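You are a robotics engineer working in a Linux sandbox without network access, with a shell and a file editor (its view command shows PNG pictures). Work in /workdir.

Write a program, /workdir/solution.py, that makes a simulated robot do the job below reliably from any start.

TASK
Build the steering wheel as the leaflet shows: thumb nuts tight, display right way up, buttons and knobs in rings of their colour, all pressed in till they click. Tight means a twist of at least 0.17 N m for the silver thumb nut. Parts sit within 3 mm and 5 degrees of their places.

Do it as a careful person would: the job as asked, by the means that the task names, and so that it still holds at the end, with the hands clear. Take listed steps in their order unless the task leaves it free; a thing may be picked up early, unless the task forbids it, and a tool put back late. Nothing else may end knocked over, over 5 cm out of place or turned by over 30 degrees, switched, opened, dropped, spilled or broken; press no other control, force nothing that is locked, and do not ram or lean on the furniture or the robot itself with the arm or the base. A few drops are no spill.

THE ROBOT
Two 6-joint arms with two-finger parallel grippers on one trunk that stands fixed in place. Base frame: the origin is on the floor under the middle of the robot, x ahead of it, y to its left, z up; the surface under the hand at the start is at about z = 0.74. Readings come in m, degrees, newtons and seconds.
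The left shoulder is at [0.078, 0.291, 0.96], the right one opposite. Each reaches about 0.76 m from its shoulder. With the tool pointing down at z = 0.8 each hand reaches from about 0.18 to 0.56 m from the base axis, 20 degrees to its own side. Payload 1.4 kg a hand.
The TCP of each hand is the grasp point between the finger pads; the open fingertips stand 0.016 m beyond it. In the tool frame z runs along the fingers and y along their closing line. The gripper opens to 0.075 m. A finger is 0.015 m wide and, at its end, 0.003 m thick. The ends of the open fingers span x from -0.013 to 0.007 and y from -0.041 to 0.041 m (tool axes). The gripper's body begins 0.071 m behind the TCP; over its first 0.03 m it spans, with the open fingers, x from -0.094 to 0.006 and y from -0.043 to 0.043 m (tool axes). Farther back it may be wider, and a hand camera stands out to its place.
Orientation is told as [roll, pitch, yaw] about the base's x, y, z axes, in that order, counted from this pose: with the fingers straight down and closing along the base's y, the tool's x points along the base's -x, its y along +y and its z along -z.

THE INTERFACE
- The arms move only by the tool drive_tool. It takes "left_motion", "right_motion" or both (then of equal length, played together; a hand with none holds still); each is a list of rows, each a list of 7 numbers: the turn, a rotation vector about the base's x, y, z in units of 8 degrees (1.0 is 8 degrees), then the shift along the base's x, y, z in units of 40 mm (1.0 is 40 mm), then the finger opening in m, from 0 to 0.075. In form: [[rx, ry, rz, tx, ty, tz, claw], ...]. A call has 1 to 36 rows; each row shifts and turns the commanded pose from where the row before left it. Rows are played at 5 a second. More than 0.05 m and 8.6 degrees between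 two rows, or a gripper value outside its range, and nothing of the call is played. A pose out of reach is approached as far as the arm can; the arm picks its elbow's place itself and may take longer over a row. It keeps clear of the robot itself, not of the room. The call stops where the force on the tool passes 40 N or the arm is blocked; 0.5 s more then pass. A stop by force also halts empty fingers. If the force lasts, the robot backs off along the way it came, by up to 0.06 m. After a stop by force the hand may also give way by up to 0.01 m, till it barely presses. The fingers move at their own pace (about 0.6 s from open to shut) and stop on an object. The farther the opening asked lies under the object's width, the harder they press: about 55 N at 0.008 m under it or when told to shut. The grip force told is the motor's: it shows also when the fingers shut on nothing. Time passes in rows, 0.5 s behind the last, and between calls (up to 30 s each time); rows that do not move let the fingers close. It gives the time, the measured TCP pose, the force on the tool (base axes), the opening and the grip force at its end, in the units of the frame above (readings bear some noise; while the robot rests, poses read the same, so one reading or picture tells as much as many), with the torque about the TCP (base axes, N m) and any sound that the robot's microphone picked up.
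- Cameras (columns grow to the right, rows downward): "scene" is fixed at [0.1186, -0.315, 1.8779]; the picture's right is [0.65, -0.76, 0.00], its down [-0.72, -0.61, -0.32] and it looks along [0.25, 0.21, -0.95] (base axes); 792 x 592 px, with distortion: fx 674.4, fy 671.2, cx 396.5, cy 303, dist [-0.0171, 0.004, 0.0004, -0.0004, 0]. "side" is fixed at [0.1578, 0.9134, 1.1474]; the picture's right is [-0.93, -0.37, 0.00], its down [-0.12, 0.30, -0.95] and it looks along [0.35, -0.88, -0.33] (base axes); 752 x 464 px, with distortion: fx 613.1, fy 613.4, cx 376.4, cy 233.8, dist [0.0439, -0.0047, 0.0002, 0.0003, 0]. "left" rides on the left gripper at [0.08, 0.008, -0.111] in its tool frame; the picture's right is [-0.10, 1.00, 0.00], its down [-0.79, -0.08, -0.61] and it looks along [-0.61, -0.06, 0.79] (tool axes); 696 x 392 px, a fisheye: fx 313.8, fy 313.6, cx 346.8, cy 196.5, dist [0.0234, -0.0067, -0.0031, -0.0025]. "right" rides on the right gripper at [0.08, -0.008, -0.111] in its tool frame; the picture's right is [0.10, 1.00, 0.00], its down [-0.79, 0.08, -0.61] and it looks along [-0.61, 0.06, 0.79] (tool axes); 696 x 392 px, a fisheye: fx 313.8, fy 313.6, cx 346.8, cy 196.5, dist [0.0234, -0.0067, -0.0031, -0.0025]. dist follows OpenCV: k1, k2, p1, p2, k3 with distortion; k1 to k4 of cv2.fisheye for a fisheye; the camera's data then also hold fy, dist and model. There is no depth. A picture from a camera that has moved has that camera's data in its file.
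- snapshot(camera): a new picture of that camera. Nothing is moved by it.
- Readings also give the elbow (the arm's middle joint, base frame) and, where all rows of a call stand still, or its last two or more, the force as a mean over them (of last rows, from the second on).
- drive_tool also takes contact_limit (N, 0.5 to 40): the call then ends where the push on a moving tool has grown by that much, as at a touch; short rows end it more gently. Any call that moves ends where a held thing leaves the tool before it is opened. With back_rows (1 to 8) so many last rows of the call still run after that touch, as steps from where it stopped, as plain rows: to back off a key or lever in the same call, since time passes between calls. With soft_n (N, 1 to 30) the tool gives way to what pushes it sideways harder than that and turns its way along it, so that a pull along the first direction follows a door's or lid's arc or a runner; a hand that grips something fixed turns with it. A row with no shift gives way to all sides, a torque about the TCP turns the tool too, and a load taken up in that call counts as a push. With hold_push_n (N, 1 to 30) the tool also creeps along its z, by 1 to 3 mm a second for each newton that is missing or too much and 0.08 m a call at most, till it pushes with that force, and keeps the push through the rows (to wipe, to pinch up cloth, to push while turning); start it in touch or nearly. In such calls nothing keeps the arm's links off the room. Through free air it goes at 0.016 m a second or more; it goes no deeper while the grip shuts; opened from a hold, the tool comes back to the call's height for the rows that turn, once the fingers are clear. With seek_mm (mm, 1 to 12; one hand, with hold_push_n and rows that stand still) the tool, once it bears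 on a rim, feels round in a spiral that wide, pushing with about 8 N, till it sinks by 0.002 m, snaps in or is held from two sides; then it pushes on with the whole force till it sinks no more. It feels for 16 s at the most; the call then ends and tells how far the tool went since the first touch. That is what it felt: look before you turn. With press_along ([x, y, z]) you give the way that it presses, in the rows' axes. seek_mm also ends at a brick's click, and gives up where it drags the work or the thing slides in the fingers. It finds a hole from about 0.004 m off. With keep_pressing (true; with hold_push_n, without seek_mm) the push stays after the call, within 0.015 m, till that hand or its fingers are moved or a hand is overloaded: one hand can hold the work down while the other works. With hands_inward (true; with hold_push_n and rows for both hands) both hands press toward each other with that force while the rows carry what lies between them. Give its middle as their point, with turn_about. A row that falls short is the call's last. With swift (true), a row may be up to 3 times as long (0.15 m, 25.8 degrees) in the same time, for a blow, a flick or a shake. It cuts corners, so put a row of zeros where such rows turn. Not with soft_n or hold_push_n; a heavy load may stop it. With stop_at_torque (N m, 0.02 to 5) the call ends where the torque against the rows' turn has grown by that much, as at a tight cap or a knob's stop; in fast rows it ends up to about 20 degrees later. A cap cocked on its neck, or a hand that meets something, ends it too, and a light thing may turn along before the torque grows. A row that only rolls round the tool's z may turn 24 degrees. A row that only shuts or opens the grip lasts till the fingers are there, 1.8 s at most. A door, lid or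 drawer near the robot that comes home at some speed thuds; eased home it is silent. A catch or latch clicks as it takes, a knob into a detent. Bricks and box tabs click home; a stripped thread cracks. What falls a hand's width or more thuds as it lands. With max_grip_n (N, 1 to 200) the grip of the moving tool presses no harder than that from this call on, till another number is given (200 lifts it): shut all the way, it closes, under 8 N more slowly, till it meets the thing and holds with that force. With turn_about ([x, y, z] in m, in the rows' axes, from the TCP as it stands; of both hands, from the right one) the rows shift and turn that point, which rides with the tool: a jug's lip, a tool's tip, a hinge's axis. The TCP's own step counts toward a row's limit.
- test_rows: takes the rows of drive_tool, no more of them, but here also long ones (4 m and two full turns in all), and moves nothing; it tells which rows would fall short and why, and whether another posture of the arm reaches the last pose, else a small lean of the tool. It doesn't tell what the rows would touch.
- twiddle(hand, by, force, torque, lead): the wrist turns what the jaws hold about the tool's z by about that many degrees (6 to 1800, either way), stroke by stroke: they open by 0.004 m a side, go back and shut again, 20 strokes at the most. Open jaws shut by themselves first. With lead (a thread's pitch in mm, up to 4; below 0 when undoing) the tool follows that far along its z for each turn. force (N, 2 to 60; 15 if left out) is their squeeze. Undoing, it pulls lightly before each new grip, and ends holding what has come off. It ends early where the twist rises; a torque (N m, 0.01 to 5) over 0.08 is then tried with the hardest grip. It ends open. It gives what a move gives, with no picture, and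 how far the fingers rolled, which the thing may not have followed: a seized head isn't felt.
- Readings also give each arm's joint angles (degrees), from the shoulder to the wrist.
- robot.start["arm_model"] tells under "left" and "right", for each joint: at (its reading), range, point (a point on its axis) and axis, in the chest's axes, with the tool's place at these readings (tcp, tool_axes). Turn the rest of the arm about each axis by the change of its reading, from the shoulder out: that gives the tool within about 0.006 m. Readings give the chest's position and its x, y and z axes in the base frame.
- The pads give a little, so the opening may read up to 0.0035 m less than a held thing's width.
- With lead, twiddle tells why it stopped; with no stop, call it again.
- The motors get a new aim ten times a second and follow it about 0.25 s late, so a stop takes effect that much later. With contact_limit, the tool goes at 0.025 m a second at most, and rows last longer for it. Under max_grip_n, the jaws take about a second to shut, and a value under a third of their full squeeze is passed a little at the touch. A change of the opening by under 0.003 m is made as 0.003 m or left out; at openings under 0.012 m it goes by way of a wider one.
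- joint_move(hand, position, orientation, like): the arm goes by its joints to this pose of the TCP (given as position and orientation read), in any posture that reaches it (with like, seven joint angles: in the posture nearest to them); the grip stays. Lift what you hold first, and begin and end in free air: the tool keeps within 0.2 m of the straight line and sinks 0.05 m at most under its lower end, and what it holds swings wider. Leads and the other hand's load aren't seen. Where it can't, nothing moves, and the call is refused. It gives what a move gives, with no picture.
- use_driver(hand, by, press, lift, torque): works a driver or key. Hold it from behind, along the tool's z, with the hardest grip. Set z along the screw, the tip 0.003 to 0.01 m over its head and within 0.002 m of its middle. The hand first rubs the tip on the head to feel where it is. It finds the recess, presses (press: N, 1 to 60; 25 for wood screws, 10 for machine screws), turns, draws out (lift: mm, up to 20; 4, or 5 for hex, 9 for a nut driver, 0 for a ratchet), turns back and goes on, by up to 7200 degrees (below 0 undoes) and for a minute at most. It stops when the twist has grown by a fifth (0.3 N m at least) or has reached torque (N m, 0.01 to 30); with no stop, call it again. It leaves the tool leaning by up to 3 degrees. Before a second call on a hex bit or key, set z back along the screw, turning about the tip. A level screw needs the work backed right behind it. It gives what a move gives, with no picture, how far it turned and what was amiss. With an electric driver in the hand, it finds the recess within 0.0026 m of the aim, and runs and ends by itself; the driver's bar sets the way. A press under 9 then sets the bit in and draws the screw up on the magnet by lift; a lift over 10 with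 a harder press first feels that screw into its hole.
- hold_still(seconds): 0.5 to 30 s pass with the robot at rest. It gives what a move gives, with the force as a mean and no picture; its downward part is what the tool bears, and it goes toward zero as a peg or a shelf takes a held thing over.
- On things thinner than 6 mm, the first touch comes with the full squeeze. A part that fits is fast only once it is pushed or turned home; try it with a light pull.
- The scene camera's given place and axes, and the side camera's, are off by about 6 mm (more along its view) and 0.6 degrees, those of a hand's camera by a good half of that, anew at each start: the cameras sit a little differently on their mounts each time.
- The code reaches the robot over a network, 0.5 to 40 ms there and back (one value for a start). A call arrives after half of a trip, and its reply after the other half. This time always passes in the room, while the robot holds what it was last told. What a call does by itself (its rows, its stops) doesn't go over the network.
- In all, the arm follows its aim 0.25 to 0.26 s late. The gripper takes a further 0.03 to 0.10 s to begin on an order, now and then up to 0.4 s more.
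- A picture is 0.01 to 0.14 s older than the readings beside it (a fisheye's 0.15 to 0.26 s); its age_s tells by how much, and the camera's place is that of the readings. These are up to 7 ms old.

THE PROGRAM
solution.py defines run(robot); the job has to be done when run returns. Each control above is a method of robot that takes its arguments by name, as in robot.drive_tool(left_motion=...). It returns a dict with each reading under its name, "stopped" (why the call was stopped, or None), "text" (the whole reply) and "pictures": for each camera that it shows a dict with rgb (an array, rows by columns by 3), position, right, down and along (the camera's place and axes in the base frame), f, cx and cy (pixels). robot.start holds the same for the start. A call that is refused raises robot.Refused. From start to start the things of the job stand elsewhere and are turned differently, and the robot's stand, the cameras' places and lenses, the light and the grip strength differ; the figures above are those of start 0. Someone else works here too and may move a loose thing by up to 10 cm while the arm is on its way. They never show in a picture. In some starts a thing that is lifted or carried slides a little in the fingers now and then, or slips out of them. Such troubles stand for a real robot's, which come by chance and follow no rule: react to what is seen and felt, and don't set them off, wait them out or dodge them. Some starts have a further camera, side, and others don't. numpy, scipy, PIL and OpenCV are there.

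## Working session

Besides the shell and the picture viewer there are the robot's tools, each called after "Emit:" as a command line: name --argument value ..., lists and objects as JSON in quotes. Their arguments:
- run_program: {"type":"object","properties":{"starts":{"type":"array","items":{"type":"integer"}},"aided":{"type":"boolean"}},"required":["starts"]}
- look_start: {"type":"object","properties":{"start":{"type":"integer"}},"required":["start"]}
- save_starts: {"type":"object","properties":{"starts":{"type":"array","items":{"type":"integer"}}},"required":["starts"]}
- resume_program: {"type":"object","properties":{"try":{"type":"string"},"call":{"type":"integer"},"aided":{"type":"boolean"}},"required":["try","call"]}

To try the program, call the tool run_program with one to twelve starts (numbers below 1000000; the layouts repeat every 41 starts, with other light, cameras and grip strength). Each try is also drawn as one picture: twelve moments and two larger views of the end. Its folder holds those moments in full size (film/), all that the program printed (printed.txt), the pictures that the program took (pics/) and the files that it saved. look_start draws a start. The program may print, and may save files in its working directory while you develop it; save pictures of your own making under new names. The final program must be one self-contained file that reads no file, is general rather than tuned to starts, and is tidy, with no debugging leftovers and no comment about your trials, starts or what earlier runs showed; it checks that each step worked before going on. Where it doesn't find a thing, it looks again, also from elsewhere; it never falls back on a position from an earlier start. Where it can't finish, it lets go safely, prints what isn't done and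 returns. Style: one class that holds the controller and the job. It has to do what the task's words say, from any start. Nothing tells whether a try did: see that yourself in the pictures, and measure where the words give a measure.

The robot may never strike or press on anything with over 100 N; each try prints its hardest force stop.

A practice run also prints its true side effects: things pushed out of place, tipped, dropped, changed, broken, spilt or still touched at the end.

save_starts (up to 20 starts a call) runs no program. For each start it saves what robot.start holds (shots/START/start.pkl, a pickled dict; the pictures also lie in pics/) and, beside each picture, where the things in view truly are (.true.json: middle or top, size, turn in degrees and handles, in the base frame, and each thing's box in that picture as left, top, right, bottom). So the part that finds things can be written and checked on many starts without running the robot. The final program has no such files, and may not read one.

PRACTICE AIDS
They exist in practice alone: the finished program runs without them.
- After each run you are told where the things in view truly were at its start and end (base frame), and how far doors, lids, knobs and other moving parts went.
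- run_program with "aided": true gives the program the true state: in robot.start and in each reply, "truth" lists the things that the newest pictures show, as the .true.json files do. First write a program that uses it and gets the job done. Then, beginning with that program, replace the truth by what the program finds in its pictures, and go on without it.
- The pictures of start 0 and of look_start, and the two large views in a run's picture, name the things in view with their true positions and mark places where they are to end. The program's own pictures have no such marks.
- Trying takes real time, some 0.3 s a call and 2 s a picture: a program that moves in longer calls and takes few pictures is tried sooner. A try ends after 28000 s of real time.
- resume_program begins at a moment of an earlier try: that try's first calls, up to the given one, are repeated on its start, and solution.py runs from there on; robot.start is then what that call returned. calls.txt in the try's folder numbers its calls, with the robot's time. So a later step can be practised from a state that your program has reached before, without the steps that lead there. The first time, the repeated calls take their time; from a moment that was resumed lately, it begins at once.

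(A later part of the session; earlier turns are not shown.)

```bash
cd /workdir && wc -l src/*.py && cat src/p8_job.py
```

```text
    77 src/p1_geom.py
    87 src/p2_prims.py
   178 src/p3_vision.py
   169 src/p4_arm.py
   360 src/p5_parts.py
   161 src/p6_find.py
   406 src/p7_core.py
   309 src/p8_job.py
   446 src/p9_steps.py
  2193 total

    # ------------------------------------------------------------ moving

    def angles_for(self, hand, T):
        """The joint readings for a true pose; rather than stretch the elbow straight, the tool leans a little."""
        outward = spin("z", heading(T[:3, 3] - shoulder_of(hand)))
        leans = pose(carry(T, PAD)) @ outward @ spin("y", -np.arange(0, 12, 0.2)) @ outward.T @ pose(-carry(T, PAD))
        angles = self.read_angles(hand, leans @ T)
        return angles[np.argmax(np.minimum(angles[:, 2], LOWEST_ANGLES[2] + 0.02))]

    def told_for(self, hand, T):
        return arm_pose(hand, self.angles_for(hand, T))[0]

    def drive(self, hand, path, trust=0.0, **options):
        """Plays a row for each of these read poses. Trust says how far the reading at the end tells where the arm rests."""
        steps = np.array([step_between(A, B) for A, B in zip([self.aim[hand], *path], path)])
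        rows = np.column_stack([np.degrees(steps[:, 3:]) / 8, steps[:, :3] / 0.04, np.full(len(path), self.opening[hand])])
        self.parked.discard(hand)
        for first in range(0, len(rows), 36):
            self.take_reading(self.robot.drive_tool(**{hand + "_motion": rows[first:first + 36].tolist()}, **options))
            if self.reading["stopped"] or any("out of reach" in key for key in self.reading):
                trust = 1.0
                break
        self.aim[hand] = nudge(path[-1], trust * step_between(path[-1], told_tool(self.reading, hand)))
        if self.held and self.held["hand"] == hand and self.reading[hand + "_grip_width"] < 0.55 * self.held["width"]:
            name = self.held["part"]["name"]
            self.let_go(self.where(name))
            self.known.discard(name)
            raise Trouble(f"the {name} slipped out of the fingers")
        return self.reading

    def glide(self, hand, T, pace=0.12, trust=0.7, **options):
        """Goes straight to a true pose; pace is the share of a full row that each row may take."""
        step = step_between(self.aim[hand], self.told_for(hand, T))
        path = [nudge(self.aim[hand], share * step) for share in eased(row_length(step) / pace)]
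        return self.drive(hand, path + path[-1:], trust, **options)

    def sink(self, hand, T, pace=0.12):
        """Glides down to a true pose, but no farther than to a firm touch."""
        return self.glide(hand, T, pace, contact_limit=15)

    def obstacles(self, but=()):
        boxes = list(self.blocks)
        for name in sorted(self.known - set(but)):
            if self.carrier[name] is None:
                boxes += boxes_of(self.things[name]["shape"], self.where(name))
        return boxes

    def spikes(self):
        return carry(self.where("jig"), self.things["jig"]["spikes"]) if "jig" in self.known else np.zeros((1, 3))

    def gap_to_robot(self, hand, poses, points):
        """How far these points on the tool stay off the robot, truly and as its readings have it."""
        told = arm_pose(hand, self.read_angles(hand, poses))[0]
        return np.minimum(clearance(poses, points, ROBOT_BOXES, 0.03), clearance(told, points, ROBOT_BOXES, 0.03))

    def travel(self, hand, T):
        """Goes to a true pose by way of the joints, rising and swinging out as far as it takes to clear everything."""
        points = np.concatenate(gripper_points(self.opening[hand]))
        if self.held and self.held["hand"] == hand:
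            part = self.held["part"]
            points = np.concatenate([points, carry(self.value[part["name"]], corners_of(part["shape"])[::3])])
        boxes, ends = self.obstacles(), np.array([self.tool(hand), T])
        best, floor = None, ends[:, 2, 3].min()
        for height, bulge in itertools.product(np.arange(floor, max(floor + 0.01, 1.02), 0.02), (0.0, 0.06)):
            raised = [self.angles_for(hand, shift(z=max(height - end[2, 3], 0.0)) @ end) for end in ends]
            halfway = self.true_arm(hand, np.mean(raised, 0))[0]
            halfway[:2, 3] += bulge * unit(halfway[:3, 3] - shoulder_of(hand))[:2]
            corners = np.array([self.angles[hand], raised[0], self.read_angles(hand, halfway), raised[1], self.angles_for(hand, T)])
            corners[1:] = np.clip(corners[1:], LOWEST_ANGLES + 0.02, HIGHEST_ANGLES - 0.02)
            legs = [np.linspace(a, b, int(np.degrees(abs(b - a)).max() / 3) + 2)[1:] for a, b in zip(corners, corners[1:])]
            crossing = self.true_arm(hand, np.concatenate([corners[1:2], *legs[1:3]]))[0]
            gap = min(clearance(crossing, points, boxes).min(), lowest(crossing, points).min() - TABLE,
                      gap_to_spikes(crossing, self.opening[hand], self.spikes()).min(),
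                      self.gap_to_robot(hand, crossing, points).min() * 3)
            if best is None or gap > best[0] + 1 * MM:
                best = gap, legs
            if gap > 0.025:
                break
        way = [self.aim[hand], *arm_pose(hand, np.concatenate(best[1]))[0]]
        steps = [step_between(A, B) for A, B in zip(way, way[1:])]
        ends = np.cumsum([row_length(step) for step in steps])
        places = np.interp(eased(ends[-1] / 0.9) * ends[-1], np.r_[0, ends], np.arange(len(way)))
        path = [nudge(way[index], (place - index) * steps[index])
                for place, index in zip(places, np.minimum(places.astype(int), len(steps) - 1))]
        if self.drive(hand, path + path[-1:], 0.4)["stopped"]:
            raise Trouble("the arm was stopped on its way")

    def grasp(self, hand, opening):
        self.opening[hand] = min(opening, WIDE_OPEN)
        return self.drive(hand, [self.aim[hand]])[hand + "_grip_width"]

    def park(self, hand):
        if hand not in self.parked:
            self.travel(hand, tool_pose((0.17, 0.56 * side_of(hand), 0.97), 70 * side_of(hand), 8))
            self.parked.add(hand)

    def rise(self, hand, height, pace=0.4):
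        self.glide(hand, shift(z=height) @ self.tool(hand), pace)

    def withdraw(self, hand):
        """Draws the fingers clear of what they were at; beside the robot's shelf they go on to above it."""
        self.glide(hand, pose(0.04 * way_out(self.tool(hand))) @ self.tool(hand), 0.4)
        x, _, z = self.tool(hand)[:3, 3]
        if x < SHELF_FRONT + 0.08 and z < SHELF_TOP:
            self.rise(hand, SHELF_TOP + 0.02 - z)

    def push(self, hand, force, rows=6, **options):
        """Presses straight down with this force."""
        return self.drive(hand, [self.aim[hand]] * rows, 1.0, hold_push_n=force, press_along=[0, 0, -1], **options)

    def touch_down(self, hand, distance):
        """Comes to rest gently on what lies about this far below."""
        floor, rows = self.tool(hand)[2, 3] - distance - 0.012, int(distance / 0.003) + 4
        for _ in range(10):
            height = self.tool(hand)[2, 3]
            self.push(hand, 3, rows)
            rows = 6
            if not floor < self.tool(hand)[2, 3] < height - 1.5 * MM:
                return

    def press(self, hand, most):
        """Presses straight down from a touch, ever harder until a click or this force, and lets up again.
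        The wrist is soft, so each joint is aimed beyond its place by as much as it gives under that force."""
        start, clicks = self.aim[hand], self.clicks
        angles = arm_angles(hand, start)
        give = -GIVE * joint_effects(arm_pose(hand, angles)[1], carry(start, PAD))[2]
        for force in range(6, most + 1, 6):
            self.drive(hand, arm_pose(hand, angles + np.outer((force - 3, force, force), give))[0])
            if self.clicks > clicks or self.reading["stopped"]:
                break
        step = step_between(self.aim[hand], start)
        self.drive(hand, [nudge(self.aim[hand], share * step) for share in eased(row_length(step) / 0.5)], 1.0)

    # ------------------------------------------------------------ planning

    def ease(self, hand, poses, openings, boxes, rise=0.035):
        """How easily the hand takes each of these poses and rises from it: 1 with room to spare, below 0 not at all."""
        room = np.minimum(*(joint_room(self.read_angles(hand, shift(z=z) @ poses)) for z in (0.0, rise)))
        result = np.minimum(room / 16, 1.0)
        sizes = np.round(np.broadcast_to(openings, len(poses)) / 0.003)
        for size in np.unique(sizes[result > 0]):
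            chosen = (result > 0) & (sizes == size)
            tools, (tips, shanks, body) = poses[chosen], gripper_points(size * 0.003)
            finger_gap = np.minimum.reduce([clearance(shift(z=3 * MM) @ tools, tips, boxes, 0.005), lowest(tools, tips) - TABLE + 3 * MM,
                                            clearance(tools, shanks, boxes, 0.005), lowest(tools, shanks) - TABLE + 1 * MM])
            body_gap = np.minimum.reduce([clearance(tools, body, boxes, 0.016), lowest(tools, body) - TABLE,
                                          gap_to_spikes(tools, size * 0.003, self.spikes()) - 3 * MM,
                                          self.gap_to_robot(hand, tools, np.concatenate([tips[2::5], shanks[2::5], body]))])
            result[chosen] = np.minimum.reduce([result[chosen], finger_gap / 0.004, body_gap / 0.015])
        return result

    def is_blind(self, hand, poses):
        """Whether the hand's camera does not see these poses of the tool from a little over them."""
        return is_behind_shelf((poses @ self.value[hand + " camera"])[..., :3, 3] + 0.022 * UP, poses[..., :3, 3])

    def costs(self, hand, places, ways, boxes, spare=SPARE, least=0.1, rise=0.035):
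        """What it costs to hold a part at each place in each of these ways, with the fingers open by spare more."""
        poses = (places[:, None] @ ways["poses"]).reshape(-1, 4, 4)
        ease = self.ease(hand, poses, opening_for(poses, np.tile(ways["widths"], len(places)), spare), boxes, rise)
        cost = 1.5 * (1 - ease) ** 2 + 0.06 * abs(arm_angles(hand, poses)[:, 5]) + np.where(ease > least, 0.0, np.inf)
        cost += 0.5 * self.is_blind(hand, poses)
        return cost.reshape(len(places), len(ways["poses"]))

    def taking_costs(self, hand, part, places, ways, boxes):
        """The same for a part's own holds, which are made for a part that stands level or for a round one that lies."""
        suits = np.where(ways["lying"], lies(part, places)[:, None], places[:, 2:3, 2] > 0.97)
        return np.where(suits, self.costs(hand, places, ways, boxes) + ways["fault"], np.inf)

    def seats(self, part):
        return self.seat_of(part) @ spin("z", part["turns"])

    def seating_costs(self, hand, part, ways, boxes):
        """What it costs to seat a part in each of its turns and each of these ways."""
        raised = {**ways, "poses": shift(z=overhang(ways)) @ ways["poses"]}
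        engages = (ways["poses"][:, 2, 2] < -0.22) & (overhang(ways) < part["depth"] - 1.5 * MM)
        return np.where(engages, self.costs(hand, self.seats(part), raised, boxes, 0.008, 0.22, min(part["depth"] + 0.007, 0.035)), np.inf)

    def assembly(self, part):
        """Boxes around all that is built before a part's turn."""
        earlier = self.parts[:[item["name"] for item in self.parts].index(part["name"])]
        return [box for item in earlier if item["kind"] != part["kind"] or item["kind"] == "plate"
                for box in boxes_of(item["shape"], self.seat_of(item))]

    def free_places(self, part):
        """Poses on bare bench, among the other things and in reach, in which a part may be laid down."""
        points, corners = GRID[::6, ::6].reshape(-1, 3), corners_of(part["shape"])
        size = np.linalg.norm(corners[:, :2], axis=1).max()
        boxes = self.obstacles([part["name"]]) + self.assembly(self.parts[-1]) + ROBOT_BOXES
        room = cv2.distanceTransform(self.bare.astype(np.uint8), cv2.DIST_L2, 5)[::6, ::6].ravel() * GRID_STEP
        room = np.minimum(room, clearance(pose(points), np.zeros((1, 3)), boxes, 0.2))
        reach = np.min([abs(np.linalg.norm((points - shoulder_of(hand))[:, :2], axis=1) - 0.33) for hand in HANDS], axis=0)
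        merit = np.where((room > 0.022 + 0.3 * size) & (reach < 0.25), np.minimum(room - size, 0.045) - reach / 10, -np.inf)
        rests = [part["rests"][index] for index in part["lay"]]
        if is_round(part) and self.resting(part)[2, 2] < -0.5:
            rests.append(shift(z=2 * MM) @ rests[-1] @ spin("y", 13))
        rests = [spin("z", yaw) @ rest for rest in rests for yaw in ((0,) if is_round(part) and not lies(part, rest) else range(0, 360, 20))]
        places = []
        while len(places) < 24 * len(rests) and merit.max() > -np.inf:
            point = points[merit.argmax()]
            places += [pose(point) @ rest for rest in rests]
            merit[np.linalg.norm(points - point, axis=1) < 0.055] = -np.inf
        places = np.array(places).reshape(-1, 4, 4)
        return places[clearance(places, np.concatenate([corners, corners / 2]), boxes) > 0.014]

    def stopovers(self, part, boxes):
        """Free places for a part, and what it costs to bring it from each to its seat, with one more stop at most."""
        places, ways, tables = self.free_places(part), part["holds"], []
        for hand in HANDS:
            seating, useful = self.seating_costs(hand, part, ways, boxes).min(0), ways["lying"].copy()
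            for cost in (seating + ways["fault"], ways["fault"] + 0.3 * self.random.random(len(seating))):
                useful[np.argsort(cost)[:40]] = True
            tables.append((self.taking_costs(hand, part, places, some(ways, useful), boxes), seating[useful]))
        taking, seating = (np.concatenate(column, -1) for column in zip(*tables))
        onward = (taking + (taking + seating).min(1, keepdims=True)).min(0, initial=np.inf) + DETOUR
        return places, (taking + np.minimum(seating, onward)).min(1) + DETOUR

    def plan(self, part, aside, favourite=None):
        """The hand and the hold to take a part with, for its seat or for a place from which it is easier to; None if there is none."""
        T, now = self.resting(part), self.obstacles([part["name"]])
        later, options = now + self.assembly(part) * aside, []

        def offer(hand, ways, costs, straight):
            costs = costs + 0.3 * (favourite == other(hand))
            for failed_hand, failed in self.failed_holds[part["name"]]:
                costs += 0.8 * (failed_hand == hand) * (np.linalg.norm((T @ ways["poses"] - failed) * (1, 1, 1, 30), axis=(1, 2)) < 0.7)
            if len(costs):
                options.append({**some(ways, costs.argmin()), "hand": hand, "cost": costs.min(), "straight": straight})

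        def cheapest():
            return min(options, key=lambda option: option["cost"], default={"cost": np.inf})

        taking = {hand: self.taking_costs(hand, part, T[None], part["holds"], now)[0] for hand in HANDS}
        for hand in HANDS * (not aside):
            offer(hand, part["holds"], taking[hand] + self.seating_costs(hand, part, part["holds"], now).min(0), True)
        if cheapest()["cost"] > DETOUR + 0.4 and min(costs.min() for costs in taking.values()) < np.inf:
            places, remaining = self.stopovers(part, later)
            for hand in HANDS:
                best = np.argsort(taking[hand])[:min(60, np.isfinite(taking[hand]).sum())]
                laying = self.costs(hand, places, some(part["holds"], best), later) + remaining[:, None]
                offer(hand, some(part["holds"], best), taking[hand][best] + laying.min(0, initial=np.inf), False)
        if cheapest()["cost"] > 2.2 and "core" in part:
            ways = rough_holds(part, T, top_under(T[:3, 3], self.tops())[0])
            for hand in HANDS:
                offer(hand, ways, self.costs(hand, T[None], ways, now)[0] + ways["fault"] + 2.0, False)
        return cheapest() if cheapest()["cost"] < np.inf else None

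    def plan_load(self, aside):
        """Where to take the held part: a free place, or None for its seat."""
        hand, part = self.held["hand"], self.held["part"]
        way, boxes = self.load_way(), self.obstacles() + self.assembly(part) * aside
        straight = self.seating_costs(hand, part, way, boxes).min() if self.held["square"] and not aside else np.inf
        if straight < 1.0:
            return None
        places, remaining = self.stopovers(part, boxes)
        laying = self.costs(hand, places, way, boxes)[:, 0] + np.minimum(remaining, 9.0)
        for tried in self.tried_places[part["name"]]:
            laying += 0.5 * (np.linalg.norm((places - tried) * (1, 1, 1, 10), axis=(1, 2)) < 0.7)
        if min(straight, laying.min(initial=np.inf)) == np.inf:
            raise Trouble(f"the {part['name']} is held askew")
        return None if straight < laying.min(initial=np.inf) else places[laying.argmin()]

    def plan_drag(self, part):
        """The hand, its first pose and its way for dragging a part, and where that part will end as it trails behind.
        The taller the part, the nearer its middle the fingers must bear, or it tips."""
        T, boxes, corners = self.resting(part), self.obstacles([part["name"]]), corners_of(part["shape"])
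        top, long = np.r_[self.centre(part)[:2], carry(T, corners)[:, 2].max()], is_long(part)
        rim, drags, options = np.zeros((1, 3)), [], []
        if "top" in part and T[2, 2] > 0.9:
            outline, height, _ = part["top"]
            rim = (carry(T, halo(outline, height, -8)) - top) * (1, 1, 0)
            rim *= (30 - height) * MM / max(abs(rim).max(), 0.03)
        for angle, length, share in itertools.product(range(0, 360, 15), (0.03, 0.05, 0.07), (1, -1 if long else 0.4)):
            move = carry(spin("z", angle), (length, 0, 0))
            lead = share * (unit(T[:3, 0] * (1, 1, 0)) * 0.028 if long else rim[np.argmax(rim @ move)])
            tail, path = top - lead, []
            for spot in np.linspace(top + lead, top + lead + move, 8):
                tail = spot - unit(spot - tail) * 2 * np.linalg.norm(lead)
                path.append(pose(spot) @ spin("z", long * (heading(spot - tail) - heading(lead))) @ pose(-top - lead) @ T)
            gaps = clearance(np.array(path), corners, boxes, 0.004)
            if gaps.min() >= gaps[0] and unit(lead) @ unit(move) > -0.4:
                for hand in HANDS:
                    out = (path[-1][:3, 3] - shoulder_of(hand)) * (1, 1, 0)
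                    effort = abs(np.linalg.norm(out) - 0.35) + 0.07 * long * abs(unit(out) @ path[-1][:3, 1])
                    drags.append((effort + 0.01 * self.random.random(), hand, top + lead, move, path[-1]))
        leans = touching(tool_pose((0, 0, 0), *combinations(range(0, 360, 15), range(-20, 51, 10), range(-70, 71, 10))))
        for effort, hand, spot, move, end in sorted(drags, key=lambda drag: drag[0])[:24]:
            costs = self.costs(hand, pose(np.linspace(spot, spot + move, 3)), {"poses": leans, "widths": np.zeros(len(leans))}, boxes, 0.0)
            costs = costs.max(0) + leans[:, 2, 2]
            options.append((costs.min() + 30 * effort, hand, pose(spot) @ leans[costs.argmin()], move, end))
        best = min(options, key=lambda option: option[0], default=[np.inf])
        if best[0] == np.inf:
            raise Trouble(f"no hand reaches the {part['name']}")
        return best[1:]

    def load_way(self):
        return one_way(inverse(self.value[self.held["part"]["name"]]), self.held["width"])

    def is_hemmed_in(self, part):
        """Whether what is built before a part's turn would cover it or make it hard to take."""
        gone = [item["name"] for item in self.parts if item["kind"] != part["kind"] or item["kind"] == "plate"] + [part["name"]]
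        now, built, T = self.obstacles(gone), self.assembly(part), self.resting(part)
        rough = rough_holds(part, T, top_under(T[:3, 3], self.tops())[0]) if "core" in part else some(part["holds"], [])

        def easiest(boxes):
            return min(np.r_[self.taking_costs(hand, part, T[None], part["holds"], boxes)[0],
                             self.costs(hand, T[None], rough, boxes)[0] + rough["fault"] + DETOUR].min() for hand in HANDS)

        return clearance(T[None], corners_of(part["shape"]), built)[0] < 0.002 or easiest(now + built) >= max(easiest(now) + 0.3, 1.0)
```

```bash
cd /workdir && cat src/p9_steps.py
```

```text
    # ------------------------------------------------------------ taking and laying down

    def locate(self, part, aside):
        """Looks closely at a part with the hand that is to take it, and gives the plan for that."""
        if part["name"] not in self.known:
            self.search([part])
        if part["name"] not in self.known:
            raise Trouble(f"the {part['name']} is nowhere to be seen")
        way, looked = self.plan(part, aside), []
        hand = way["hand"] if way else min(HANDS, key=lambda hand: np.linalg.norm(self.centre(part) - shoulder_of(hand)))
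        while hand not in looked:
            looked.append(hand)
            self.take_turn(hand)
            self.inspect(hand, part)
            way = self.plan(part, aside, hand)
            hand = way["hand"] if way else hand
        self.take_turn(hand)
        return way

    def approach(self, hand, name, hold, opening):
        """Brings the tool to just over a pose on a thing, looking at that thing on the way down."""
        def above(height):
            T = self.resting(self.things[name]) @ hold
            return pose(height * way_out(T)) @ T

        self.grasp(hand, opening)
        self.travel(hand, above(0.045))
        for height in (0.022, 0.011):
            if not self.see(hand, name) and not self.is_blind(hand, above(0.0)):
                raise Trouble(f"the {name} does not show under the fingers")
            self.sink(hand, above(height), 0.15)
        return above

    def hover(self, hand, T, point):
        """Creeps up to a true pose until this point on the tool is over its place, and gives the step that is left there."""
        for _ in range(3):
            self.sink(hand, T, 0.05)
            miss = step_between(self.tool(hand) @ pose(point), T @ pose(point))
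            if np.linalg.norm(miss[:2]) < 1 * MM:
                break
        return miss

    def draw_out(self, hand, part):
        """Moves a part that has just been taken out from under the work or the robot's shelf."""
        T = self.where(part["name"])
        higher = [name for name in self.seated if self.where(name)[2, 3] > T[2, 3] + 5 * MM]
        boxes = self.obstacles(self.known - set(higher))[len(self.blocks):] + ROBOT_BOXES
        angles, lengths = combinations(range(0, 360, 30), np.arange(0, 0.06, 0.005))
        moves = pose(spin("z", angles)[:, :3, 0] * lengths[:, None])
        gaps = clearance(moves @ T, corners_of(part["shape"]), boxes, 0.012)
        best = np.argmax(gaps - lengths / 10)
        if lengths[best] > 0:
            self.rise(hand, 0.009, 0.2)
            self.glide(hand, moves[best] @ self.tool(hand), 0.2)

    def pick(self, part, way):
        """Takes a part in the planned way, lifts it and sees how it sits in the fingers."""
        name, hand, hold = part["name"], way["hand"], self.resting(part) @ way["poses"]
        opening = float(opening_for(hold, way["widths"]))
        self.failed_holds[name].append((hand, hold))
        above = self.approach(hand, name, way["poses"], opening)
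        self.sink(hand, above(0.0))
        if self.tool(hand)[2, 3] > above(0.007)[2, 3]:
            raise Trouble(f"the fingers met something beside the {name}")
        source, width = self.resting(part), self.grasp(hand, 0.0)
        in_hand = inverse(self.tool(hand)) @ source
        least = 2 * part["core"][2] if is_long(part) else part["holds"]["widths"].min()
        if not 0.8 * least - 1 * MM < width < 1.1 * way["widths"] + 3 * MM:
            self.grasp(hand, opening)
            if width < 3 * MM:
                self.false_places.append(self.centre(part))
            raise Trouble(f"the fingers did not shut on the {name}")
        self.believe(name, in_hand, spread_of(1.5, 1.5, 1.5, 2, 3, 2), hand)
        self.overturned.discard(name)
        self.held = {"hand": hand, "part": part, "width": width, "source": source, "taken at": self.tool(hand), "square": False}
        if source[2, 3] > TABLE + 0.018 and "blocks" in part:
            self.blocks.append(box_around(carry(source, at_height(part["blocks"], 0) * MM), heading(source[:3, 0])))
        self.draw_out(hand, part)
        self.rise(hand, 0.035, 0.3)
        self.held["width"] = self.reading[hand + "_grip_width"]
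        view, square = self.snap(hand), squared(part, in_hand, self.held["width"])
        if square is not None:
            to_beat = -1.0 if alike(part, in_hand, square) else self.measure(view, name)["merit"] - 0.1
            self.believe(name, square, spread_of(1.5, 1.0, 1.5, 1.5, 3, 1.5), hand)
            self.held["square"] = self.measure(view, name)["merit"] > to_beat
        if not self.held["square"]:
            self.believe(name, in_hand, spread_of(1.5, 1.5, 1.5, 3, 3, 3), hand)
        self.observe(view, name, SLIDE if self.held["square"] else spread_of(3, 3, 3, 12, 12, 12))
        self.failed_holds[name].pop()
        self.clicked.discard(name)

    def drag(self, part):
        """Draws a part that no hand can take into easier reach, with the shut fingers on its top."""
        name, T = part["name"], self.resting(part)
        hand, start, move, end = self.plan_drag(part)
        self.take_turn(hand)
        above = self.approach(hand, name, inverse(T) @ start, 0.0)
        self.hover(hand, shift(z=5 * MM) @ above(0.0), PAD)
        self.touch_down(hand, 0.005)
        self.glide(hand, pose(1.15 * move) @ self.tool(hand), 0.1, 1.0, hold_push_n=5, press_along=[0, 0, -1])
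        self.withdraw(hand)
        self.believe(name, end, spread_of(20, 20, 3, 5, 5, 20))

    def load_at(self, T, height=0.0):
        """The tool's pose that puts the held part this high over the pose T."""
        return shift(z=height) @ T @ inverse(self.value[self.held["part"]["name"]])

    def let_go(self, T):
        """The held part is at T from now on."""
        self.believe(self.held["part"]["name"], T, spread_of(3, 3, 3, 3, 3, 5), anchor=self.held["hand"] + " fingers")
        self.held = None

    def release(self, T):
        hand, width = self.held["hand"], self.held["width"]
        self.let_go(T)
        self.grasp(hand, width + 0.011)
        self.withdraw(hand)

    def lay_down(self, place):
        """Sets the held part down at this pose, by feel."""
        hand, name = self.held["hand"], self.held["part"]["name"]
        self.tried_places[name].append(place)
        self.travel(hand, self.load_at(place, 0.03))
        self.observe(self.snap(hand), name, SLIDE)
        self.sink(hand, self.load_at(place, 0.012))
        self.touch_down(hand, 0.012)
        self.release(place)

    # ------------------------------------------------------------ seating

    def see_base(self, view):
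        return self.observe(view, self.base(), spread_of(0.6, 0.6, 0.3, 0.2, 0.2, 0.5))

    def look_at_work(self, hand):
        """Measures the held part and the work in one view, and tells whether the work showed."""
        view, name = self.snap(hand), self.held["part"]["name"]
        self.loosen(name, spread_of(0.2, 0.1, 0.2, 0.2, 0.4, 0.2))
        self.observe(view, name, SLIDE)
        return self.see_base(view)

    def height_over_seat(self):
        """How high the held part is over its seat, as read and as seen; the arm may be bent by a load, so nothing is learnt."""
        hand, part = self.held["hand"], self.held["part"]
        value, spread = dict(self.value), self.spread.copy()
        read = step_between(self.seat_of(part), self.where(part["name"]))
        self.loosen(hand + " play", np.eye(6) * PLAY ** 2)
        self.look_at_work(hand)
        seen = step_between(self.seat_of(part), self.where(part["name"]))
        self.value, self.spread = value, spread
        return (read[2] + seen[2]) / 2 if np.linalg.norm(seen[:2]) < 8 * MM else np.inf

    def insert(self):
        """Brings the held part over its seat and lets it find its way in."""
        hand, part, clicks = self.held["hand"], self.held["part"], self.clicks
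        name, depth, plate = part["name"], part["depth"], part["kind"] == "plate"
        proud = 0.0 if plate else max(part["proud"], overhang(self.load_way())[0])
        twist = spin("z", part["turns"][self.seating_costs(hand, part, self.load_way(), self.obstacles()).argmin()])

        def above(height):
            """A leaning tool slides forward when it touches, so it aims a little short."""
            T = self.load_at(self.seat_of(part) @ twist, depth + height)
            return shift(*-4 * MM * T[:2, 2] * np.linalg.norm(T[:2, 2])) @ T

        def is_in(share):
            return self.clicks > clicks or self.height_over_seat() < proud + share * (depth - proud)

        top = max(0.04, self.seat_of(part)[2, 3] + 0.085 - (above(0.0) @ self.value[hand + " camera"])[2, 3])
        self.travel(hand, above(top))
        self.brought.add(name)
        for width in (5, 7, 9):
            seen = self.look_at_work(hand)
            for height in (top / 2, 0.009):
                self.sink(hand, above(height), 0.15)
                seen |= self.look_at_work(hand)
            if not seen:
                self.distrust(hand)
                raise Trouble(f"the seat of the {name} does not show")
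            aside = shift(*self.random.normal(0, 1.3 * MM, 2) * (plate and width > 5))
            miss = self.hover(hand, aside @ above(0.004), self.value[name][:3, 3])
            if np.linalg.norm(miss[:2]) > 4 * MM or np.linalg.norm(miss[3:]) > math.radians(9):
                raise Trouble(f"the {name} cannot be brought over its seat")
            self.touch_down(hand, depth - proud + 0.004)
            if is_in(0.35):
                return
            self.push(hand, 8, 2, seek_mm=width)
            if is_in(0.4 if plate else 0.55):
                return
            self.push(hand, 2)
            self.rise(hand, max(above(0.7 * top)[2, 3] - self.tool(hand)[2, 3], 0.005), 0.15)
        raise Trouble(f"the {name} does not go in")

    def seat(self):
        """Seats the held part, tries to press it home at once, and lets it go."""
        hand, part, clicks = self.held["hand"], self.held["part"], self.clicks
        self.insert()
        if part["kind"] in CLICKING and self.clicks == clicks:
            self.press(hand, 30)
        if self.clicks > clicks:
            self.clicked.add(part["name"])
        self.push(hand, 2)
        self.release(self.where(part["name"]))
        return hand

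    def seen_at_seat(self, hand, part):
        """How far a part is seen from its seat, in the room's axes; None where it does not show there."""
        view = self.snap(hand)
        self.see_base(view)
        view["camera"], seat = self.where(hand + " camera"), self.seat_of(part)
        screens, doubt = self.screens(view, part["name"]), spread_of(0.6, 0.6, 4, 1.5, 1.5, 1)
        fits = [fit_shape(view, part["shape"], seat, doubt, screens, 6, shift(z=z) @ seat) for z in np.arange(0, 0.013, 0.003)]
        fits = [fit for fit in fits if fit["share"] > part["shows"] and fit["count"] > 15 and fit["pose"][2, 3] > seat[2, 3] - 4.5 * MM]
        return step_between(seat, max(fits, key=lambda fit: fit["share"])["pose"]) if fits else None

    def confirm(self, hand, part):
        """Counts a part as seated if it is seen down at its seat, from where the hand is or from elsewhere; gives its height there."""
        name = part["name"]
        self.seated.pop(name, None)
        self.known.add(name)
        self.believe(name, self.seat_of(part), spread_of(0.5, 0.5, 0.3, 0.15, 0.15, 1), anchor=self.base())
        for yaw in (None, 50, -50):
            if yaw is not None:
                self.look_at(hand, self.seat_of(part)[:3, 3], yaw, 20, 0.17 + np.linalg.norm(corners_of(part["shape"]), axis=1).max())
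            off = self.seen_at_seat(hand, part)
            if off is not None and off[2] < part["proud"] + 3 * MM:
                self.seated[name] = off[2]
                return off[2]
        raise Trouble(f"the {name} does not sit at its seat")

    def press_home(self, part):
        """Presses on a seated part with the shut fingers until it clicks, and gives the hand that did."""
        point, clicks = self.seat_of(part)[:3, 3] + corners_of(part["shape"])[:, 2].max() * UP, self.clicks
        leans = touching(tool_pose((0, 0, 0), *combinations(ANY_TURN, range(-12, 51, 6))))
        way = {"poses": leans, "widths": np.zeros(len(leans))}
        costs = {hand: self.costs(hand, pose([point + 4 * MM * UP]), way, self.obstacles(), 0.0)[0] + 3 * leans[:, 2, 2]
                 + 0.2 * (hand in self.parked) for hand in HANDS}
        hand = min(HANDS, key=lambda hand: costs[hand].min())
        if costs[hand].min() == np.inf:
            raise Trouble(f"no hand can press the {part['name']}")
        on_base = inverse(self.where(self.base())) @ pose(point) @ leans[costs[hand].argmin()]
        self.take_turn(hand)
        self.approach(hand, self.base(), on_base, 0.0)
        self.touch_down(hand, 0.011)
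        if self.clicks == clicks:
            self.press(hand, 54)
        if self.clicks > clicks:
            self.clicked.add(part["name"])
        self.rise(hand, 0.045)
        return hand

    # ------------------------------------------------------------ tightening

    def plan_strokes(self, part):
        """The hand, its hold on a nut that is on its stud, and the yaw about which it can turn that nut and by how much."""
        boxes, options = self.obstacles([part["name"]]), []
        for hand, hold in itertools.product(HANDS, holds([((0, 0), 0, 22, 0)], [5.5], range(2, 57, 4))["poses"]):
            place = pose(self.seat_of(part)[:3, 3])
            yaws = heading(place[:3, 3] - shoulder_of(hand)) + np.arange(-115, 116, 5)
            free = self.ease(hand, place @ spin("z", yaws) @ hold, 0.036, boxes) > 0.4
            for good, run in itertools.groupby(zip(yaws, free), lambda pair: pair[1]):
                span = [yaw for yaw, _ in run]
                merit = min(span[-1] - span[0], 180) + 200 * -hold[2, 2] - 30 * (hand in self.parked)
                if good and span[-1] - span[0] >= 20:
                    options.append((merit, hand, hold, np.mean(span), min(span[-1] - span[0], 180) / 2))
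        if not options:
            raise Trouble(f"no hand can turn the {part['name']}")
        return max(options, key=lambda option: option[0])[1:]

    def tighten(self, part):
        """Runs a nut down stroke by stroke, and tightens it until it holds well over the twist that is asked."""
        name, to_go = part["name"], self.seated[part["name"]] / MM * 360
        if to_go < 2 * 360 and name not in self.efforts:
            del self.seated[name]
            self.overturned.add(name)
            raise Trouble(f"the {name} went on upside down")
        hand, hold, middle, most = self.plan_strokes(part)
        rate = 14 * min(1.0, 0.1 / (0.06 + 0.22 * np.linalg.norm(hold[:2, 2])))
        squeeze, yaw, turned, tight = 0.018, middle, 0.0, False

        def at(angle):
            return pose(self.seat_of(part)[:3, 3]) @ spin("z", angle) @ hold

        def swing(start, end, opening, wait, pace=rate, trust=0.0, **options):
            """Turns the hand about the nut; open fingers go a little higher, clear of the clamp plate."""
            self.opening[hand] = opening
            shares = np.r_[np.zeros(wait), eased(abs(end - start) / pace), [1.0, 1.0] * (trust > 0)]
            lifts = np.where(np.arange(len(shares)) < len(shares) - 2, 4 * MM * (trust > 0), 0.0)
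            path = [self.told_for(hand, shift(z=lift) @ at(start + share * (end - start))) for share, lift in zip(shares, lifts)]
            self.drive(hand, path, trust, swift=True, **options)
            return (start + end) / 2 + wrap(heading(self.tool(hand)[:3, 1]) - heading(at((start + end) / 2)[:3, 1]))

        def twists(opening, enough=np.inf):
            """The greatest twist at the wrist after any of some short steps."""
            steps, found = middle + np.linspace(1, -1, 5) * min(20, most), []
            swing(yaw, steps[0], 0.036, 2, trust=0.4)
            for start, end in zip(steps, steps[1:]):
                reached = swing(start, end, opening, 3 * (not found), 5)
                found.append(self.reading[hand + "_torque"][2])
                if found[-1] > enough or (enough < np.inf and not holds_the_nut()):
                    break
            return reached, max(found)

        def holds_the_nut():
            return self.reading[hand + "_grip_width"] > 0.0193 and self.reading[hand + "_gripper_force"] > 5

        self.take_turn(hand)
        self.approach(hand, self.base(), inverse(self.where(self.base())) @ at(yaw), 0.036)
        self.sink(hand, at(yaw))
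        yaw, idle = twists(0.036)
        near_end = name in self.efforts
        self.efforts.append(name)
        while turned < to_go + 4.5 * 360:
            if near_end:
                yaw, twist = twists(squeeze - 3.5 * MM, idle + 0.3)
                tight = twist > idle + 0.3 and holds_the_nut()
                if tight or not holds_the_nut():
                    break
            half = most if turned > 80 else min(most, 25)
            swing(yaw, middle + half, 0.036, 2, trust=0.4)
            yaw = swing(middle + half, middle - half, squeeze, 2, stop_at_torque=0.24)
            turned += max(middle + half - yaw, 20)
            if self.reading[hand + "_grip_width"] < squeeze + 0.5 * MM and not holds_the_nut():
                break
            squeeze += np.clip((self.reading[hand + "_gripper_force"] - 24) * 0.07 * MM, -0.5 * MM, 0.5 * MM)
            near_end = self.reading["stopped"] or self.reading[hand + "_torque"][2] > idle + 0.2 or turned > min(to_go, 6.3 * 360)
        self.grasp(hand, 0.036)
        self.rise(hand, 0.04)
        if self.confirm(hand, part) > 3 * MM or not tight:
            raise Trouble(f"the {name} is not tight")

    # ------------------------------------------------------------ the job

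    def recover(self):
        """Gets the hands clear, and lays down what they hold: at a free place, or else where it was taken."""
        for hand in HANDS:
            if hand not in self.parked:
                self.withdraw(hand)
        if self.held:
            try:
                place = self.plan_load(True)
            except Trouble:
                place = self.held["source"]
                if self.costs(self.held["hand"], place[None], self.load_way(), [], 0.0, -0.3).min() == np.inf:
                    place = self.held["taken at"] @ self.value[self.held["part"]["name"]]
            self.lay_down(place)

    def set_down(self):
        """Sets the held part down on whatever is under it."""
        for _ in range(2):
            self.touch_down(self.held["hand"], 0.08)
        self.release(self.where(self.held["part"]["name"]))

    def attempt(self, action, *arguments):
        """Tells whether an action went without trouble."""
        try:
            action(*arguments)
        except (Trouble, self.robot.Refused) as trouble:
            print(f"Trouble: {trouble}.")
            return False
        return True

    def advance(self, part, aside):
        """Moves a part on by one step: within reach, to a better place, or to its seat and fast."""
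        name = part["name"]
        if name not in self.seated:
            way = self.locate(part, aside)
            if np.linalg.norm(self.where(name)[:3, 3] - self.seat_of(part)[:3, 3]) < part["proud"] + 3 * MM and name not in self.overturned:
                hand = min(HANDS, key=lambda hand: hand in self.parked)
            elif way is None:
                return self.drag(part)
            else:
                self.pick(part, way)
                place = self.plan_load(aside)
                if place is not None:
                    return self.lay_down(place)
                hand = self.seat()
            self.confirm(hand, part)
        if part["kind"] == "nut":
            self.tighten(part)
        elif part["kind"] in CLICKING and name not in self.clicked:
            height = self.confirm(self.press_home(part), part)
            self.efforts.append(name)
            if name not in self.clicked and (self.efforts.count(name) < 3 or height > 1 * MM):
                raise Trouble(f"the {name} did not click")
        self.done.append(name)

    def work_on(self, part, aside=False):
        """Advances a part and tells whether that went well; if not, gets ready for another try."""
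        went_well = self.attempt(self.advance, part, aside)
        if not went_well and not any(self.attempt(self.recover) for _ in range(3)) and self.held:
            self.set_down()
        return went_well

    def survey(self):
        self.search(self.fixtures + self.parts)
        if "jig" not in self.known:
            raise Trouble("the jig is nowhere to be seen")
        corners = np.concatenate([carry(self.where(name), corners_of(self.things[name]["shape"])) for name in self.known])
        among = np.zeros(self.bare.shape, np.uint8)
        cv2.fillConvexPoly(among, cv2.convexHull(((corners - GRID[0, 0])[:, :2] / GRID_STEP).astype(np.int32)), 1)
        self.bare &= among > 0

    def fit(self, parts):
        """Fits the parts of one step, in any order; one that gives trouble waits for the others."""
        waiting = [(part, 18) for part in parts if part["name"] not in self.done]
        while waiting:
            part, patience = waiting.pop(0)
            went_well = self.work_on(part)
            if part["name"] not in self.done and patience > 0:
                waiting.insert(0 if went_well else len(waiting), (part, patience - (1 if went_well else 2)))
            elif part["name"] not in self.done and part["kind"] == "plate":
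                raise Trouble(f"the {part['name']} could not be fitted")

    def check_over(self):
        """Looks at the pressed parts once more; one that is not at its seat is not done."""
        for part in self.parts:
            if part["kind"] in CLICKING and part["name"] in self.done:
                hand = min(HANDS, key=lambda hand: hand in self.parked)
                if not self.attempt(self.confirm, hand, part):
                    self.done.remove(part["name"])

    def build(self):
        self.survey()
        for part in self.parts:
            for _ in range(4):
                if part["name"] not in self.known or "blocks" in part or not self.is_hemmed_in(part):
                    break
                self.work_on(part, aside=True)
        for _, step in itertools.groupby(self.parts, lambda part: part["name"] if part["kind"] == "plate" else part["kind"]):
            self.fit(step)
        self.check_over()
        self.fit(self.parts)

    def run(self):
        self.attempt(self.build)
        if self.held:
            self.attempt(self.set_down)
        for hand in HANDS:
            if not self.attempt(self.park, hand):
                self.attempt(self.rise, hand, 0.1)
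        missing = [part["name"] for part in self.parts if part["name"] not in self.done]
        print("Not done: " + ", ".join(missing) + "." if missing else "The steering wheel is built.")


def run(robot):
    WheelBuilder(robot).run()
```

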